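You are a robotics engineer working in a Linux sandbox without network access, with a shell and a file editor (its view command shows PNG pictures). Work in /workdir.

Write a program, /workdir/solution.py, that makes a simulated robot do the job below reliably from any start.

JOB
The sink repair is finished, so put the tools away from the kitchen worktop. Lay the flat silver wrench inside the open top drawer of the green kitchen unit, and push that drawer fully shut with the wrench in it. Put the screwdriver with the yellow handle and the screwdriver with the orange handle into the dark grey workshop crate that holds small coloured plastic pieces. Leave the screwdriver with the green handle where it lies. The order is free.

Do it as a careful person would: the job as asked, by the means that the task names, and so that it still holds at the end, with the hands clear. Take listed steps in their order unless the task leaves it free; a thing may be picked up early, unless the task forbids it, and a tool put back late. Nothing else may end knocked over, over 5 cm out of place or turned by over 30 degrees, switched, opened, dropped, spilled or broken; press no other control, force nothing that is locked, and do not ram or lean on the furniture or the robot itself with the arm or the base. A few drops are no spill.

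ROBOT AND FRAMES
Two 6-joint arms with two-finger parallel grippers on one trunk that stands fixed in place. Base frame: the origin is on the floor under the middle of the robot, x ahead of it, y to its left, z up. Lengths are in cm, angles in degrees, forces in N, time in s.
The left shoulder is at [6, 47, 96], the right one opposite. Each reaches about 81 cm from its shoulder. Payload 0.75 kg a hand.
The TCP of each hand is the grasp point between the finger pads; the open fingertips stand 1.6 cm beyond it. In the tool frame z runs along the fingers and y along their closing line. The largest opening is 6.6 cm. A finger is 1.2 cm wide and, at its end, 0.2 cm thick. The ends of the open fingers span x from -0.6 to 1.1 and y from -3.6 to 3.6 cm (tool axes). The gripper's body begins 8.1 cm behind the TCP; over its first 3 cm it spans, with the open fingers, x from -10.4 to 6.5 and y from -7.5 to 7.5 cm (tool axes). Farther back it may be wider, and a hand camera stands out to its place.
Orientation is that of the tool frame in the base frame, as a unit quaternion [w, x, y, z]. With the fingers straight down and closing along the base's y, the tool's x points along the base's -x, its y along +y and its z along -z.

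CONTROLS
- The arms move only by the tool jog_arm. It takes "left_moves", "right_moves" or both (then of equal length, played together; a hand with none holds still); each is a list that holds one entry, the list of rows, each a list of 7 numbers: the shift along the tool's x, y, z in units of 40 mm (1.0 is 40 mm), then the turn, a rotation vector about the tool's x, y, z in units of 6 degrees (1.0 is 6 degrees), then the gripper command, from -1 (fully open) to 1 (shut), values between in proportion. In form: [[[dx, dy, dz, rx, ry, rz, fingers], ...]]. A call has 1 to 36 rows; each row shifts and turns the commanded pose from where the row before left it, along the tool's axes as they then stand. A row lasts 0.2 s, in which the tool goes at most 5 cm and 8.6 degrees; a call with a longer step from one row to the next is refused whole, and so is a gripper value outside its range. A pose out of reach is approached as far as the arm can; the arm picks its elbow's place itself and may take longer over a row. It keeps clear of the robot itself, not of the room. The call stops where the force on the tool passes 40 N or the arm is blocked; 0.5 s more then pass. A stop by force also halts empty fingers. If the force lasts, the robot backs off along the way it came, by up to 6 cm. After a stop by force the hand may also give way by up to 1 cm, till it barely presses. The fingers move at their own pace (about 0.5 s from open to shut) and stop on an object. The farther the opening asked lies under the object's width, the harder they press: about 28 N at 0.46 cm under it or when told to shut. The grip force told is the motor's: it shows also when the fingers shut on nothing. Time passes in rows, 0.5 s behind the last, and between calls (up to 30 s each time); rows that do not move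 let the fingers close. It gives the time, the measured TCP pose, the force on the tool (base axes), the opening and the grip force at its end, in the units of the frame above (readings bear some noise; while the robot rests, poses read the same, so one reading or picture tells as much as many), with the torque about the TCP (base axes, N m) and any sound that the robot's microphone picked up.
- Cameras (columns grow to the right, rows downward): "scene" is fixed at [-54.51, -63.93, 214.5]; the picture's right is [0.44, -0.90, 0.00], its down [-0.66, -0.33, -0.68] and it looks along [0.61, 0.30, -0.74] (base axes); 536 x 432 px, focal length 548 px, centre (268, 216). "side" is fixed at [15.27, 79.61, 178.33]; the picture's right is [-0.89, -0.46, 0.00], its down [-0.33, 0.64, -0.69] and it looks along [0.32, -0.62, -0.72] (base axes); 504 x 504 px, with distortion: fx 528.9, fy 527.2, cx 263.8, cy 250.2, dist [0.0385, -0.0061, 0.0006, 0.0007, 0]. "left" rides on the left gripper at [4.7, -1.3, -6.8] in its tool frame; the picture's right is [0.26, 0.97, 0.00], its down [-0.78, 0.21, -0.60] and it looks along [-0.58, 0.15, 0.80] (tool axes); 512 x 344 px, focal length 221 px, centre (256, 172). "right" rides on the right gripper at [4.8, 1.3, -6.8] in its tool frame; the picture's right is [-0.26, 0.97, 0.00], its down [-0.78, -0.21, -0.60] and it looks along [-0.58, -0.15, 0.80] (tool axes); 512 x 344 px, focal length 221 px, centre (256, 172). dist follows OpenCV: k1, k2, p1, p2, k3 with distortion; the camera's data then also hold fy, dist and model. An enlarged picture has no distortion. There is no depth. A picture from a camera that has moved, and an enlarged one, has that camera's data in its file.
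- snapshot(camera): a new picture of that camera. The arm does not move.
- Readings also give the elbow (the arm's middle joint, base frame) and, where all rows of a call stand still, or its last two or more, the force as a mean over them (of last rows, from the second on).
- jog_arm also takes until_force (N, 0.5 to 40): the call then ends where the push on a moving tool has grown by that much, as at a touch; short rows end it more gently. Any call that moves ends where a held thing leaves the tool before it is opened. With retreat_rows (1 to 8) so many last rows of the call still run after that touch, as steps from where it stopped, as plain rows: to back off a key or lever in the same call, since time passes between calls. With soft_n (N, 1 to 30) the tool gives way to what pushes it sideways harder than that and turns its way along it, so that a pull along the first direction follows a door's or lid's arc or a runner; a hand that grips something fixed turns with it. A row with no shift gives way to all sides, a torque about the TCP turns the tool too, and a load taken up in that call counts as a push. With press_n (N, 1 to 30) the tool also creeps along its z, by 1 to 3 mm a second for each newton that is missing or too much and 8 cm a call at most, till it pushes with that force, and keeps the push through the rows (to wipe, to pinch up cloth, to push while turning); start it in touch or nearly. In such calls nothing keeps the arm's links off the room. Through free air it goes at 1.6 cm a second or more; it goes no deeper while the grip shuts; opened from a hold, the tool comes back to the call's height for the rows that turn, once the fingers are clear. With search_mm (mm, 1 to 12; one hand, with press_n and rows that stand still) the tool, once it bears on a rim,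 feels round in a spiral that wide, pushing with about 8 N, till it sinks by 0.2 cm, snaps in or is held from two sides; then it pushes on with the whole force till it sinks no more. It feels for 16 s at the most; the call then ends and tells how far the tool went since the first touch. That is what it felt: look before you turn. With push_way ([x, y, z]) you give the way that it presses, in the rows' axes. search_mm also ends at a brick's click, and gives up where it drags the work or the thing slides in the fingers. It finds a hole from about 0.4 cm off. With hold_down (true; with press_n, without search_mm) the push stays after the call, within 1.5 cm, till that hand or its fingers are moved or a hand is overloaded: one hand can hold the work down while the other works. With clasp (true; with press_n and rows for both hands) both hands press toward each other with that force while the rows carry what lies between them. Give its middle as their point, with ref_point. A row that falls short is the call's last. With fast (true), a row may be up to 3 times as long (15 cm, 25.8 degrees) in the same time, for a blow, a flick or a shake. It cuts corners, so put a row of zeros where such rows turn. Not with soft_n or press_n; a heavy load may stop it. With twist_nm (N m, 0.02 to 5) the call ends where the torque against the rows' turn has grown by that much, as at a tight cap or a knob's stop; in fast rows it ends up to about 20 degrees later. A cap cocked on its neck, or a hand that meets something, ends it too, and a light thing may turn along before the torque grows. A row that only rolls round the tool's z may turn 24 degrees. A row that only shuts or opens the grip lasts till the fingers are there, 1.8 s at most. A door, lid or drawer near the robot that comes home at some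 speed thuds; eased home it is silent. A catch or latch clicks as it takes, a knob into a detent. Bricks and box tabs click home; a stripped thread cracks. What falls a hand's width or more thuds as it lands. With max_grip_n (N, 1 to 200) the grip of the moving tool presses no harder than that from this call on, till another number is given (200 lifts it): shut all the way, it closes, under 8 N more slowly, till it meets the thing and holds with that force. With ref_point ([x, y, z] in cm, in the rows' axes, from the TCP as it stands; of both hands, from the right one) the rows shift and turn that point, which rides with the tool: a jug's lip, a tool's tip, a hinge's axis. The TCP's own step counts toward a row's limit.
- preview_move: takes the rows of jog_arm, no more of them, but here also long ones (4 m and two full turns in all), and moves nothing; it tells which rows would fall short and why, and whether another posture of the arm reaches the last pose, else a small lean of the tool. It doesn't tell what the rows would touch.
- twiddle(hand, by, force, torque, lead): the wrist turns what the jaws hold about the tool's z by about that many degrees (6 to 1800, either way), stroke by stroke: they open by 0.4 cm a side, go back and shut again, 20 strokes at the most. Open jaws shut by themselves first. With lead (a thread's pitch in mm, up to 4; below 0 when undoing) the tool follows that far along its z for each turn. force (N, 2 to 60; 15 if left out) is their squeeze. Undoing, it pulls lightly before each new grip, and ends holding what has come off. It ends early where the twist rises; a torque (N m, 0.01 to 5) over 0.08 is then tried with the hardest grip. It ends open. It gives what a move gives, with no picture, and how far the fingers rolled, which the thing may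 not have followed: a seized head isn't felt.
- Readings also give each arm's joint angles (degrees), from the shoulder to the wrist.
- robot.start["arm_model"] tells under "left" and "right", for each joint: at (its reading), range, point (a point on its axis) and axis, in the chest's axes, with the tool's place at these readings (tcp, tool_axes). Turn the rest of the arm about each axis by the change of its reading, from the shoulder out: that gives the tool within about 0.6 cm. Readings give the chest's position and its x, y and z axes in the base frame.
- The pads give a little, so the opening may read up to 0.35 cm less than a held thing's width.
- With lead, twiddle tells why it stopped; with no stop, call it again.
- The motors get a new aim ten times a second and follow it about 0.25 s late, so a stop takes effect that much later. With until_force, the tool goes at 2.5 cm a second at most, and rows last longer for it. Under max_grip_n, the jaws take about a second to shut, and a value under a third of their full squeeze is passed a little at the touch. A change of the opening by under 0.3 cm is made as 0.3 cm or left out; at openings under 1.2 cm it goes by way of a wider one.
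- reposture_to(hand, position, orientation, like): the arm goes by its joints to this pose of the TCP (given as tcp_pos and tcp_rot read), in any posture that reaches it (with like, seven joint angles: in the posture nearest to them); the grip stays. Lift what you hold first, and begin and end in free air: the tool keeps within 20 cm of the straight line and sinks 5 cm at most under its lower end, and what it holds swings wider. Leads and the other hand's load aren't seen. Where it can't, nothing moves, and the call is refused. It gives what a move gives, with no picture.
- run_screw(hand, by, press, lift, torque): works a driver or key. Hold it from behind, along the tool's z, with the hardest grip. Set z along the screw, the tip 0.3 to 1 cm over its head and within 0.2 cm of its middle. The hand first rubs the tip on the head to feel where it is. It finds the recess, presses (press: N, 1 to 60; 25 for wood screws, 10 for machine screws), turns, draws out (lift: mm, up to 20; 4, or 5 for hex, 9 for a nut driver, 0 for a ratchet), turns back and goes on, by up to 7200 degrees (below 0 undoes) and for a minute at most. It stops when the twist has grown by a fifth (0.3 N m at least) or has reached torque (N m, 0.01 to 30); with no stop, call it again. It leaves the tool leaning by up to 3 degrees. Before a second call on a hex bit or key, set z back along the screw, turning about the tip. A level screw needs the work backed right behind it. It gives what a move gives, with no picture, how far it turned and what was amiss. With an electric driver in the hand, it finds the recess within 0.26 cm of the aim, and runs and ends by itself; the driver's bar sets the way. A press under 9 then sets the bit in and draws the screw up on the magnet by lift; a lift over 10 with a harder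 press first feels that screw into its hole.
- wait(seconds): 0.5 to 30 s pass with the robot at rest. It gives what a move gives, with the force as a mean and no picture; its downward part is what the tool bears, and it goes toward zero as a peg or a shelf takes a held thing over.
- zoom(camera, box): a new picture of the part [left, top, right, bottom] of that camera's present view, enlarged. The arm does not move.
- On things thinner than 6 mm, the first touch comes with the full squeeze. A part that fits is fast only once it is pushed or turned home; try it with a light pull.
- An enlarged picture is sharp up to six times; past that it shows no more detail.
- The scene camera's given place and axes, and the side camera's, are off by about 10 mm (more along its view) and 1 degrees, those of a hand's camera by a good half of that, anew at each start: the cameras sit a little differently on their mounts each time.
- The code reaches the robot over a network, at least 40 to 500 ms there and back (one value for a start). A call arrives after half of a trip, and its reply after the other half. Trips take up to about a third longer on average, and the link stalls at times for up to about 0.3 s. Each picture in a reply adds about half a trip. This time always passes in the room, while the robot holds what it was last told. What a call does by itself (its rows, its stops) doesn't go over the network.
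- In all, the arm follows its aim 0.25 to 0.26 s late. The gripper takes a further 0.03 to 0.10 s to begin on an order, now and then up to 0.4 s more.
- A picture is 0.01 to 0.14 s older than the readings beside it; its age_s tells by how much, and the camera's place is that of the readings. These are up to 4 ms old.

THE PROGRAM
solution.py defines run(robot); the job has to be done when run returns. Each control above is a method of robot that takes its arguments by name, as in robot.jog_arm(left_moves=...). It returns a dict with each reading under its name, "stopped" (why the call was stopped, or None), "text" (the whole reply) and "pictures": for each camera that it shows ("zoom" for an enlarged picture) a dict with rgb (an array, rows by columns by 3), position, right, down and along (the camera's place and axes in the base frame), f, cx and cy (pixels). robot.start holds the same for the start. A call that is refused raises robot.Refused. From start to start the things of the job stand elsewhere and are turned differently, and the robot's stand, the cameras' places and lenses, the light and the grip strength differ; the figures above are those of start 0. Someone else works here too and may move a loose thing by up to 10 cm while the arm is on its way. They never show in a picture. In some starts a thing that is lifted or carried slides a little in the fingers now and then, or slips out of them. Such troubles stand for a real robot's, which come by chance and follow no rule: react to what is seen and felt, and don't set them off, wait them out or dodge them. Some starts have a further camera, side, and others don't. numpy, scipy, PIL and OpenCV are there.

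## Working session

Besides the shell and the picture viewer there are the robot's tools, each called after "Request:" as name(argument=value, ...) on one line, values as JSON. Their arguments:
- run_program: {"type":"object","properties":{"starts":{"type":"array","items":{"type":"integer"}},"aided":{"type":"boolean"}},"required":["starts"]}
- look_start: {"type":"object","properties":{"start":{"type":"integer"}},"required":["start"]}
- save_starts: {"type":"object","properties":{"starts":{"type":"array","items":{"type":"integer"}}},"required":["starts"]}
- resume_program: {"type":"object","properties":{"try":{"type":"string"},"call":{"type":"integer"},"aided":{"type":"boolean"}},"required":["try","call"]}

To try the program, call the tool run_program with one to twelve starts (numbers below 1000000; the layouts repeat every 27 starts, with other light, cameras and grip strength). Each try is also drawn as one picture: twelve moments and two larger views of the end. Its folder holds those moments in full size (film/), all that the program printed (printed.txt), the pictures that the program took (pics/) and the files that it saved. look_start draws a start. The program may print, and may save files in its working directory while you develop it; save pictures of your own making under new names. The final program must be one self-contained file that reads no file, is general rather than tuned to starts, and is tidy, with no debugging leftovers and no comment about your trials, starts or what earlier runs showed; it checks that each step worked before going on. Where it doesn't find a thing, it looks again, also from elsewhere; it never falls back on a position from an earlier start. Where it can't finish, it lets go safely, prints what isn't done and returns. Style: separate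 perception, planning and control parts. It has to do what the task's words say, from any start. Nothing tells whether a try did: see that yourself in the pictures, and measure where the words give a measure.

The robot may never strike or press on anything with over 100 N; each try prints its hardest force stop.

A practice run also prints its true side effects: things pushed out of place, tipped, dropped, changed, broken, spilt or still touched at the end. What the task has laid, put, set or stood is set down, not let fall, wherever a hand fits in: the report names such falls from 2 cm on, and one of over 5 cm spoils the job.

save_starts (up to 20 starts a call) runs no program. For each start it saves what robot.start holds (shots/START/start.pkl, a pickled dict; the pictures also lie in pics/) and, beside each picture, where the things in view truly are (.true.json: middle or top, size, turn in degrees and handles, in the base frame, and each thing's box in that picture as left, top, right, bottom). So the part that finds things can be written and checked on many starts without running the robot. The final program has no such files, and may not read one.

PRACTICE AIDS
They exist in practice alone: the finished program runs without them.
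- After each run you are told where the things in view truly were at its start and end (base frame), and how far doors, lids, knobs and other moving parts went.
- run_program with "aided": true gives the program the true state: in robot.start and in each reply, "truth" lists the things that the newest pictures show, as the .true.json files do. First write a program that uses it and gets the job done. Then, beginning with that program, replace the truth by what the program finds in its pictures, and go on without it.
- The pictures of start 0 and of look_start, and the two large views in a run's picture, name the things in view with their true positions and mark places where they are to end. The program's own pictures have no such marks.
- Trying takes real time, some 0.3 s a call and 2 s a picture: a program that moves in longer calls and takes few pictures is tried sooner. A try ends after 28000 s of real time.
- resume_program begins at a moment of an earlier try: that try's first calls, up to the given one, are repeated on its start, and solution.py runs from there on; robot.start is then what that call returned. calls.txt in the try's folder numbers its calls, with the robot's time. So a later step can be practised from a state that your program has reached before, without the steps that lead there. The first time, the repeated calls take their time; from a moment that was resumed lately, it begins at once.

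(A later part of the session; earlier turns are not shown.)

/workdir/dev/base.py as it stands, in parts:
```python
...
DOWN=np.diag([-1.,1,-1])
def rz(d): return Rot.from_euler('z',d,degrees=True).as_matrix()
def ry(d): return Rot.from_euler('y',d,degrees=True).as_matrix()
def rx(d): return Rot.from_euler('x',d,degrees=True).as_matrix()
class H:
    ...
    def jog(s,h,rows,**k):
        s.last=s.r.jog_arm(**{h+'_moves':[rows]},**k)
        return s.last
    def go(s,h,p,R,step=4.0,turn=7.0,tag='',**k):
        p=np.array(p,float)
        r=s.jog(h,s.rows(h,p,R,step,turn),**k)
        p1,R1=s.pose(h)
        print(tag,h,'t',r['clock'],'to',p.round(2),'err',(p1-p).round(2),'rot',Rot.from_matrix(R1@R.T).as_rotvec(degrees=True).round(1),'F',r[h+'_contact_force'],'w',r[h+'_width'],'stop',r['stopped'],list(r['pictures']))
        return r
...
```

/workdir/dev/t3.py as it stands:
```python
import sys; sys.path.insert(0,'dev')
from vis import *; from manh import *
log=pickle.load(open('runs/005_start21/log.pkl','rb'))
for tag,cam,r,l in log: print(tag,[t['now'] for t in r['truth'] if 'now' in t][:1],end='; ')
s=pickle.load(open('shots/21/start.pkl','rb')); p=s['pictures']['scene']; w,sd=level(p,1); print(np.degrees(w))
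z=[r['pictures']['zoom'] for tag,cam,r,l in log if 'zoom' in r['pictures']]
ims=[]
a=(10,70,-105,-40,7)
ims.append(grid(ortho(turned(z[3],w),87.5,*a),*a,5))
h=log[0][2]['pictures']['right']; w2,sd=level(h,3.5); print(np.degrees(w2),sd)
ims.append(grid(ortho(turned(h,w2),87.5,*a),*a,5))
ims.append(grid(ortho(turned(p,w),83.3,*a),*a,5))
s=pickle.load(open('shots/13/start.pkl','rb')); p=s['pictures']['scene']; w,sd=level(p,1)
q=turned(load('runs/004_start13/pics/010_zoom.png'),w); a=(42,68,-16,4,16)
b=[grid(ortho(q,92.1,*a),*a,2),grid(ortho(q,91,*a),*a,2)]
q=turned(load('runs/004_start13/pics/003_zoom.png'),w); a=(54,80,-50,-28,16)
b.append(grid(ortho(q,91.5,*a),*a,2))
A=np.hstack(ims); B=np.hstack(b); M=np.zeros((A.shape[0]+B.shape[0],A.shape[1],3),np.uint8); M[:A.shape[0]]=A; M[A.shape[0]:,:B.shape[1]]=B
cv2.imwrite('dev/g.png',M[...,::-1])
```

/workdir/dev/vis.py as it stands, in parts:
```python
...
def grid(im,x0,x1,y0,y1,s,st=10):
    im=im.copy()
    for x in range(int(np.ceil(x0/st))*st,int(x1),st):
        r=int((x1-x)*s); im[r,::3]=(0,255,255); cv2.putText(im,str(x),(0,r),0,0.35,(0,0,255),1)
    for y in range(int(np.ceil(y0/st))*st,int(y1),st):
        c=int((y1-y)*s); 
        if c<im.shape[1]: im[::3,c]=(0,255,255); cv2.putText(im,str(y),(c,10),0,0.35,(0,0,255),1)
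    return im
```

View /workdir/dev/g.png

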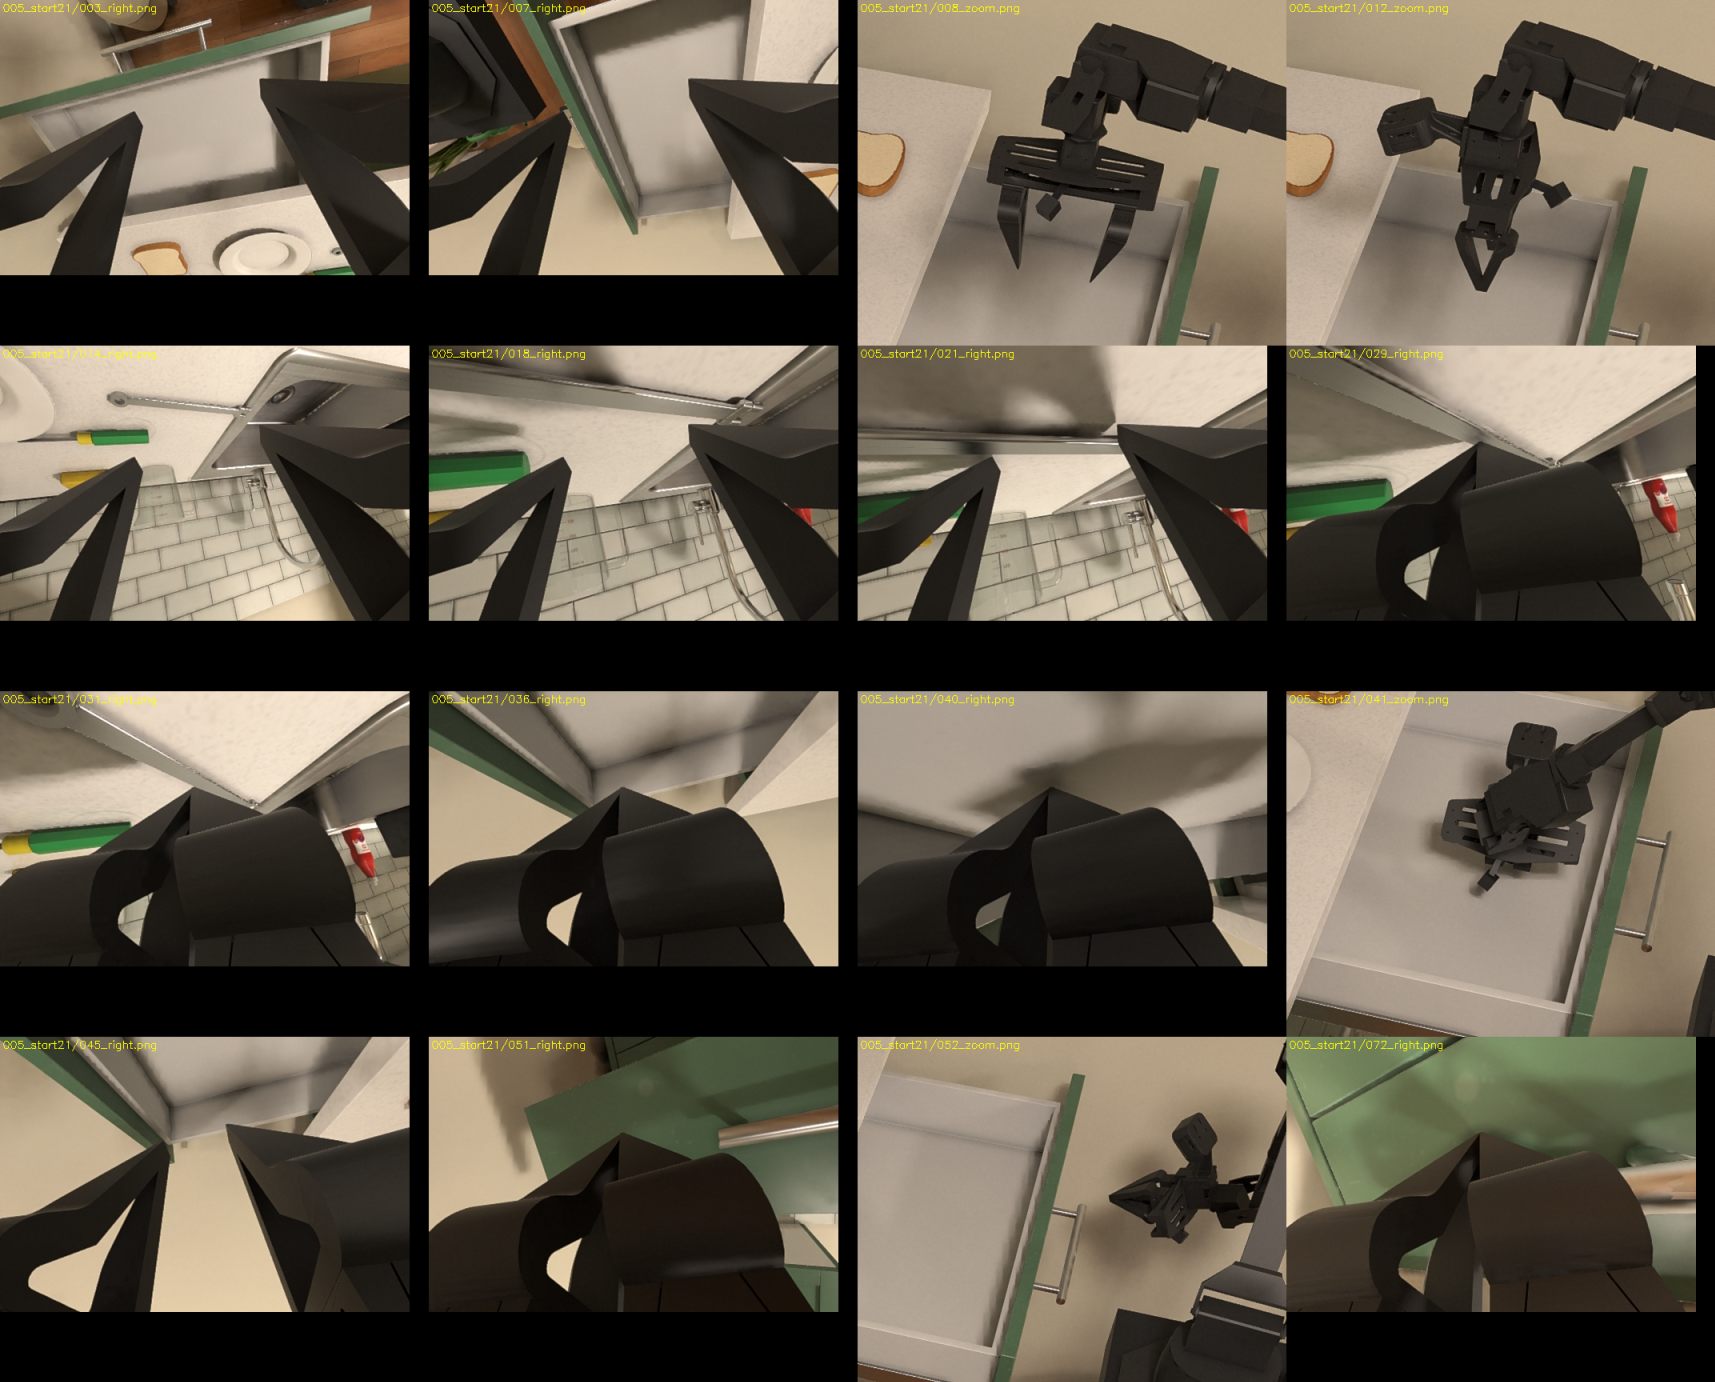

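```bash
cd /workdir; sed -i 's/r=int((x1-x)\*s); im\[r/r=min(int((x1-x)*s),im.shape[0]-1); im[r/' dev/vis.py; rm dev/g.png; python3 dev/t3.py | tail -2
```

```text
drawer [32.0]; drawer2 [32.0]; g1 [32.0]; g2 [32.0]; w0 [32.0]; w1 [32.0]; w2 [32.0]; w3 [32.0]; w4 [32.0]; d0 [32.0]; d1 [32.0]; g2 [32.0]; d2 [31.21]; p0 [31.21]; g2 [31.21]; p1 [-0.0]; g2 [-0.0]; p2 [0.0]; [-0.48083036 -0.24448526 -0.25089391]
[ 2.42524346 -0.36872426  0.8578583 ] [0.22659943 0.07492914 0.0986636 ]
```

View /workdir/dev/g.png

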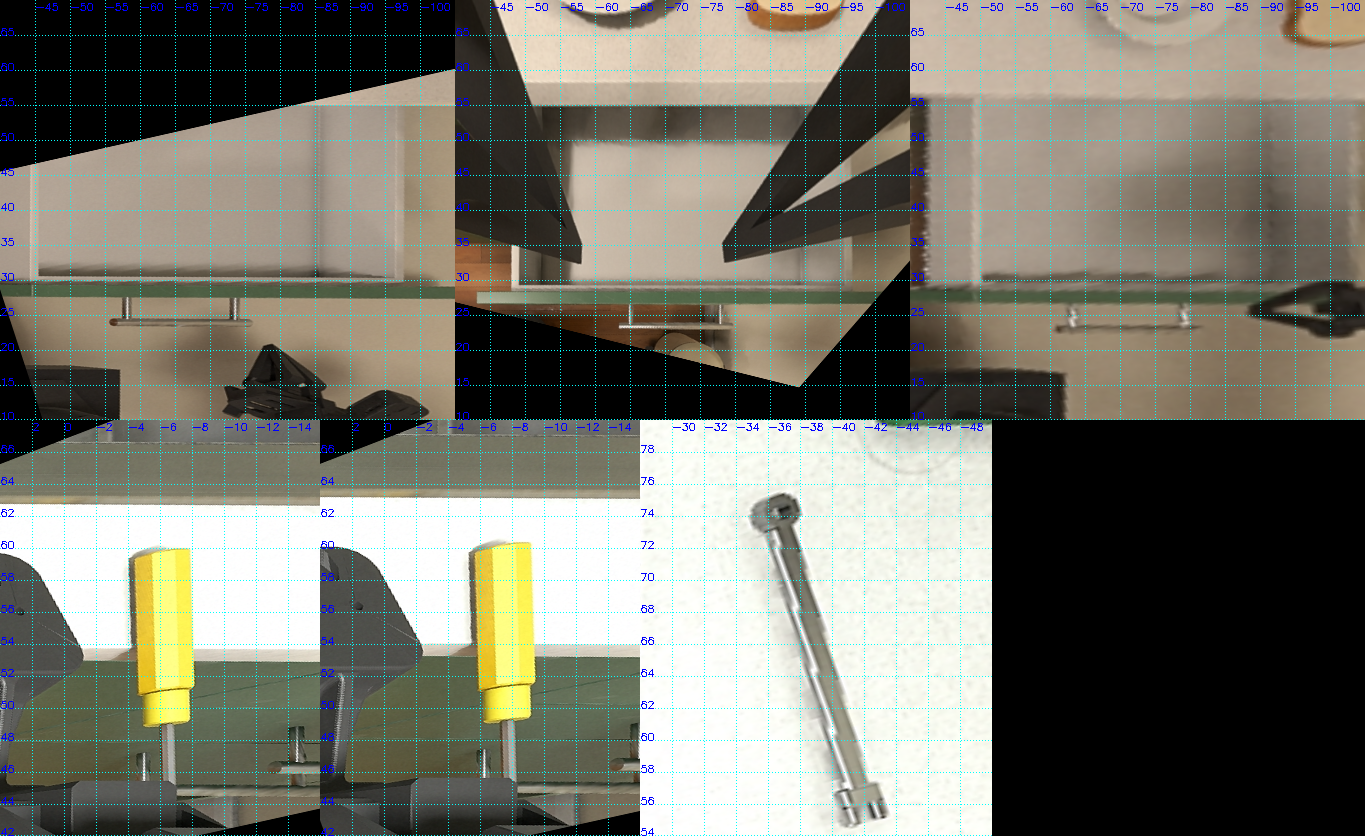

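```bash
cd /workdir; cat dev/base.py > solution.py; cat >> solution.py <<'E'
def ori(yaw,pitch,roll=0): return rz(yaw)@rx(roll)@ry(-pitch)@DOWN
def run(robot):
    h=H(robot); h.g['right']=0
    for (x,y,yaw,pitch) in [(58,-52,0,0),(72,-30,10,38)]:
        R=ori(yaw,pitch); tip=R@np.array([0.6,0,1.6]); p=np.array([x,y,91.])-tip
        print('expected',p[2].round(2))
        h.go('right',p+[-3,0,9],R); h.go('right',p+[0,0,5],R,step=1); h.go('right',p+[0,0,2.5],R,step=0.5)
        d=R.T@np.array([0,0,-1.])
        out=[]
        for i in range(10):
            r=h.jog('right',[[*(d*0.4/4).tolist(),0,0,0,0]]); out.append((r['right_tcp_pos'][2],r['right_contact_force'][0],r['right_contact_force'][2]))
            if r['stopped']: print(r['stopped']); break
        print('steps',out)
        h.go('right',p+[0,0,5],R,step=1); h.go('right',p+[0,0,2],R,step=0.5)
        out=[]
        for i in range(7):
            r=h.jog('right',[[0,0,0,0,0,0,0]]*2,press_n=3,push_way=d.tolist()); out.append((r['clock'],r['right_tcp_pos'][2],r['right_contact_force'][0],r['right_contact_force'][2]))
        print('press',out); print([l for l in r['text'].split('\n') if not l.startswith(('left_','right_','chest'))])
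        h.go('right',p+[0,0,5],R,step=1); h.go('right',p+[0,0,2],R,step=0.5)
        out=[]
        for i in range(4):
            r=h.jog('right',[[*(d*0.3/4).tolist(),0,0,0,0]]*10,until_force=7); out.append((r['right_tcp_pos'][2],r['right_contact_force'][0],r['right_contact_force'][2],(r['stopped'] or '')[11:18]))
        print('until',out)
        h.go('right',p+[-3,0,9],R)
E
```

```text
(no output)
```

Request:
run_program(starts=[1,28])

```text
start 1: the program ran to its end; ended at 73 s after 58 calls; force stops 0; side effects: none; picture: runs/006_start1/film.png
truly, at the start (base frame, cm): ten millimeter wrench middle [62.3, -42.7, 91.3], turned -20.0 degrees; top kitchen unit drawer inside top [54.8, -77.8, 76.8], turned -90.0 degrees; top kitchen unit drawer middle [48.2, -77.8, 78.7], slid to 32.0 (shut 0.0, open 47.5); screwdriver middle [52.0, -10.3, 92.1], turned 82.0 degrees; scrap crate middle [73.4, 39.9, 97.0], turned 12.0 degrees; screwdriver middle [52.0, 10.7, 92.1], turned 82.0 degrees; failed print middle [56.2, 47.9, 92.6], turned 7.0 degrees; failed print middle [58.1, 43.5, 92.6], turned 94.0 degrees; failed print middle [60.8, 49.1, 92.6], turned 174.0 degrees; failed print middle [60.3, 37.1, 92.6], turned 172.0 degrees; failed print middle [62.7, 41.8, 92.6], turned 15.0 degrees; failed print middle [61.3, 28.0, 92.6], turned 91.0 degrees
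truly, at the end (base frame, cm): ten millimeter wrench middle [62.1, -42.7, 91.3], turned -21.0 degrees; top kitchen unit drawer inside top [54.8, -77.8, 76.8], turned -90.0 degrees; top kitchen unit drawer middle [48.2, -77.8, 78.7], slid to 32.0 (shut 0.0, open 47.5); screwdriver middle [52.0, -10.3, 92.1], turned 82.0 degrees; scrap crate middle [73.4, 39.9, 97.0], turned 12.0 degrees; screwdriver middle [52.0, 10.7, 92.1], turned 82.0 degrees; screwdriver middle [82.3, -56.0, 92.1], turned -180.0 degrees; failed print middle [56.2, 47.9, 92.6], turned 7.0 degrees; measuring cup middle [102.0, -43.5, 98.2], turned 90.0 degrees; failed print middle [58.1, 43.5, 92.6], turned 94.0 degrees; dinner plate middle [71.5, -67.0, 91.9], turned 90.0 degrees; failed print middle [60.8, 49.1, 92.6], turned 174.0 degrees; failed print middle [60.3, 37.1, 92.6], turned 172.0 degrees; failed print middle [62.7, 41.8, 92.6], turned 15.0 degrees; failed print middle [61.3, 28.0, 92.6], turned 91.0 degrees
truly, parts that move: top kitchen unit drawer slides from 0 (shut) to 475 (open) mm: 320 at the start, 320 to 320 on the way, 320 at the end; tap lever turns from 0 (shut) to 40 (open) degrees: -0 at the start, -0 to -0 on the way, -0 at the end
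 w 3.3 stop None []
 right t 18.3 to [ 58.6 -52.   94.6] err [0.25 0.04 0.07] rot [ 0.   0.3 -0.1] F [11.4, -1.3, 4.8] w 3.3 stop None []
press [(19.4, 94.25, 10.7, 5.9), (20.5, 93.85, 10.7, 6.4), (21.6, 93.5, 10.1, 5.5), (22.7, 93.2, 10.1, 8.3), (23.8, 93.19, 13.4, 10.3), (24.9, 93.19, 11.6, 10.6), (26.0, 93.19, 4.9, 7.0)]
['clock: 26.0', "right joints allow a turn about the tool's z of: [180.0, -170.0]"]
 right t 27.7 to [ 58.6 -52.   97.6] err [-0.17  0.07 -1.55] rot [ 0.2  1.6 -0.1] F [-2.0, 0.5, -4.9] w 3.3 stop None []
 right t 29.0 to [ 58.6 -52.   94.6] err [ 0.19  0.03 -0.39] rot [0.1 0.2 0.2] F [27.5, -2.0, 3.3] w 3.3 stop None []
until [(93.59, 22.9, 5.0, 'row 2 ('), (93.24, -13.5, -3.9, 'row 6 ('), (93.24, -10.9, -4.8, 'row 2 ('), (93.23, -4.0, -2.1, 'row 3 (')]
 right t 35.8 to [ 55.6 -52.  101.6] err [-0.13  0.07 -1.49] rot [0.2 1.4 0. ] F [-2.2, 0.2, -9.3] w 3.3 stop None []
expected 92.63
 right t 37.9 to [ 68.5  -30.09 101.63] err [-0.35 -0.32  1.85] rot [-0.8 -1.  -0.1] F [-25.0, -7.4, -6.8] w 3.3 stop None []
 right t 40.0 to [ 71.5  -30.09  97.63] err [0.12 0.29 0.08] rot [-0.2 -0.5 -0.1] F [-29.1, -7.1, -4.2] w 3.3 stop None []
 right t 41.9 to [ 71.5  -30.09  95.13] err [0.23 0.11 0.52] rot [ 0.1 -0.7 -0. ] F [8.4, 3.5, 6.7] w 3.3 stop None []
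steps [(95.4, 7.0, 6.2), (95.09, 7.0, 5.8), (94.64, 6.2, 6.5), (94.28, 5.0, 7.3), (93.75, 6.9, 5.6), (93.5, 5.1, 5.9), (93.03, 5.7, 6.5), (92.99, -14.6, 3.6), (92.99, -0.1, 8.4), (92.97, 4.9, 13.4)]
 right t 52.6 to [ 71.5  -30.09  97.63] err [-0.27 -0.06 -2.96] rot [-0.3  2.2  0.1] F [-18.9, -5.0, -6.1] w 3.3 stop None []
 right t 53.5 to [ 71.5  -30.09  94.63] err [ 0.16 -0.03 -0.13] rot [-0.1  0.5  0.1] F [24.3, 6.1, 2.9] w 3.3 stop None []
press [(54.6, 94.19, 22.2, 3.5), (55.7, 93.77, 22.4, 3.8), (56.8, 93.68, 18.1, 4.2), (57.9, 93.22, 17.0, 3.6), (59.0, 93.17, 14.4, 4.1), (60.1, 92.98, 16.7, 9.3), (61.2, 92.99, 15.2, 8.5)]
['clock: 61.2', "right joints allow a turn about the tool's z of: [160.0, -180.0]"]
 right t 62.9 to [ 71.5  -30.09  97.63] err [-0.16 -0.21 -2.54] rot [-0.6  1.7 -0.2] F [-7.2, -2.6, -8.9] w 3.3 stop None []
 right t 64.0 to [ 71.5  -30.09  94.63] err [ 0.11 -0.03  0.1 ] rot [0.  0.3 0.1] F [32.3, 7.9, 1.9] w 3.3 stop None []
until [(93.2, 19.4, 2.8, ''), (92.98, 17.4, 3.7, 'row 6 ('), (92.99, -4.7, -2.5, 'row 5 ('), (92.99, 3.1, 1.3, 'row 4 (')]
 right t 73.0 to [ 68.5  -30.09 101.63] err [-0.04 -0.16 -1.97] rot [-0.4  2.4 -0.3] F [-3.3, -1.4, -8.9] w 3.3 stop None []

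start 28: the program ran to its end; ended at 68 s after 58 calls; force stops 0; side effects: none; picture: runs/006_start28/film.png
truly, at the start (base frame, cm): ten millimeter wrench middle [62.3, -42.7, 91.3], turned -20.0 degrees; top kitchen unit drawer inside top [54.8, -77.8, 76.8], turned -90.0 degrees; top kitchen unit drawer middle [48.2, -77.8, 78.7], slid to 32.0 (shut 0.0, open 47.5); screwdriver middle [52.0, -10.3, 92.1], turned 82.0 degrees; scrap crate middle [73.4, 39.9, 97.0], turned 12.0 degrees; screwdriver middle [52.0, 10.7, 92.1], turned 82.0 degrees; failed print middle [58.1, 43.5, 92.6], turned 94.0 degrees; failed print middle [60.8, 49.1, 92.6], turned 174.0 degrees; failed print middle [60.3, 37.1, 92.6], turned 172.0 degrees; failed print middle [62.7, 41.8, 92.6], turned 15.0 degrees; failed print middle [61.3, 28.0, 92.6], turned 91.0 degrees
truly, at the end (base frame, cm): ten millimeter wrench middle [62.2, -42.7, 91.3], turned -20.0 degrees; top kitchen unit drawer inside top [54.8, -77.8, 76.8], turned -90.0 degrees; top kitchen unit drawer middle [48.2, -77.8, 78.7], slid to 32.0 (shut 0.0, open 47.5); screwdriver middle [52.0, -10.3, 92.1], turned 82.0 degrees; scrap crate middle [73.4, 39.9, 97.0], turned 12.0 degrees; screwdriver middle [52.0, 10.7, 92.1], turned 82.0 degrees; screwdriver middle [82.3, -56.0, 92.1], turned -180.0 degrees; measuring cup middle [102.0, -43.5, 98.2], turned 90.0 degrees; failed print middle [58.1, 43.5, 92.6], turned 94.0 degrees; dinner plate middle [71.5, -67.0, 91.9], turned 90.0 degrees; failed print middle [60.8, 49.1, 92.6], turned 174.0 degrees; failed print middle [60.3, 37.1, 92.6], turned 172.0 degrees; failed print middle [62.7, 41.8, 92.6], turned 15.0 degrees; failed print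 middle [61.3, 28.0, 92.6], turned 91.0 degrees
truly, parts that move: top kitchen unit drawer slides from 0 (shut) to 475 (open) mm: 320 at the start, 320 to 320 on the way, 320 at the end; tap lever turns from 0 (shut) to 40 (open) degrees: -0 at the start, -0 to -0 on the way, -0 at the end
one []
 right t 16.9 to [ 58.6 -52.   94.6] err [ 0.09  0.01 -0.82] rot [0.1 1.1 0.1] F [20.8, -2.0, 5.2] w 3.29 stop None []
press [(17.8, 93.43, 21.1, 4.7), (18.8, 93.18, 24.3, 7.3), (19.8, 93.18, 22.9, 9.1), (20.8, 93.18, 20.7, 9.6), (21.7, 93.18, 21.5, 8.9), (22.7, 93.18, 19.2, 7.6), (23.7, 93.18, 21.1, 10.2)]
['clock: 23.7', "right joints allow a turn about the tool's z of: [180.0, -170.0]"]
 right t 25.3 to [ 58.6 -52.   97.6] err [-0.29  0.14 -2.  ] rot [0.2 1.7 0.1] F [-2.9, 0.1, -9.0] w 3.29 stop None []
 right t 26.4 to [ 58.6 -52.   94.6] err [ 0.35 -0.05  0.64] rot [-0.1 -0.3  0. ] F [29.1, -3.2, 3.7] w 3.29 stop None []
until [(93.19, 22.0, 7.4, ''), (93.24, -16.1, -4.3, 'row 6 ('), (93.25, -10.0, -3.6, 'row 4 ('), (93.25, -13.7, -4.8, 'row 4 (')]
 right t 34.8 to [ 55.6 -52.  101.6] err [ 0.07  0.22 -1.48] rot [ 0.2  1.7 -0.1] F [-3.2, 1.7, -9.4] w 3.29 stop None []
expected 92.63
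 right t 36.8 to [ 68.5  -30.09 101.63] err [-0.53 -0.35  1.93] rot [-0.4 -0.8 -0.2] F [-23.9, -7.3, -6.3] w 3.29 stop None []
 right t 38.8 to [ 71.5  -30.09  97.63] err [0.27 0.11 0.21] rot [-0.3 -0.6  0.3] F [-30.1, -7.9, -5.2] w 3.29 stop None []
 right t 40.6 to [ 71.5  -30.09  95.13] err [0.27 0.09 0.21] rot [ 0.3 -0.4  0.1] F [10.4, 2.6, 5.7] w 3.29 stop None []
steps [(94.69, 12.2, 4.9), (94.7, 0.3, 4.6), (94.53, 6.3, 6.4), (94.13, 6.1, 6.6), (93.49, 8.8, 6.2), (93.34, 6.1, 7.1), (93.02, 6.3, 9.2), (92.98, 11.1, 13.0), (92.97, 8.2, 13.1), (92.96, 5.1, 13.9)]
 right t 50.4 to [ 71.5  -30.09  97.63] err [-0.21 -0.07 -2.28] rot [-0.4  2.  -0.1] F [-27.3, -7.3, -5.1] w 3.29 stop None []
 right t 51.3 to [ 71.5  -30.09  94.63] err [ 0.15  0.02 -0.28] rot [-0.1  0.4 -0.1] F [16.9, 4.9, 4.2] w 3.29 stop None []
press [(52.3, 94.01, 17.8, 4.2), (53.3, 93.65, 15.2, 4.3), (54.3, 93.3, 15.1, 4.5), (55.2, 93.14, 11.1, 4.8), (56.2, 92.98, 15.8, 9.2), (57.2, 92.98, 1.9, 5.9), (58.2, 92.99, 13.7, 10.0)]
['clock: 58.2', "right joints allow a turn about the tool's z of: [160.0, -180.0]"]
 right t 59.8 to [ 71.5  -30.09  97.63] err [-0.25 -0.08 -2.5 ] rot [-0.5  1.9 -0.2] F [-15.0, -1.7, -6.2] w 3.29 stop None []
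 right t 60.7 to [ 71.5  -30.09  94.63] err [0.22 0.11 0.09] rot [0.  0.2 0.5] F [26.8, 7.3, 3.1] w 3.29 stop None []
until [(93.12, 14.8, 3.3, ''), (92.99, 0.5, -0.1, 'row 1 ('), (92.99, 1.5, -0.8, 'row 3 ('), (92.98, -7.4, -2.8, 'row 2 (')]
 right t 67.6 to [ 68.5  -30.09 101.63] err [ 0.16 -0.21 -2.14] rot [-0.4  1.8  0.1] F [-2.8, -1.1, -9.1] w 3.29 stop None []
```

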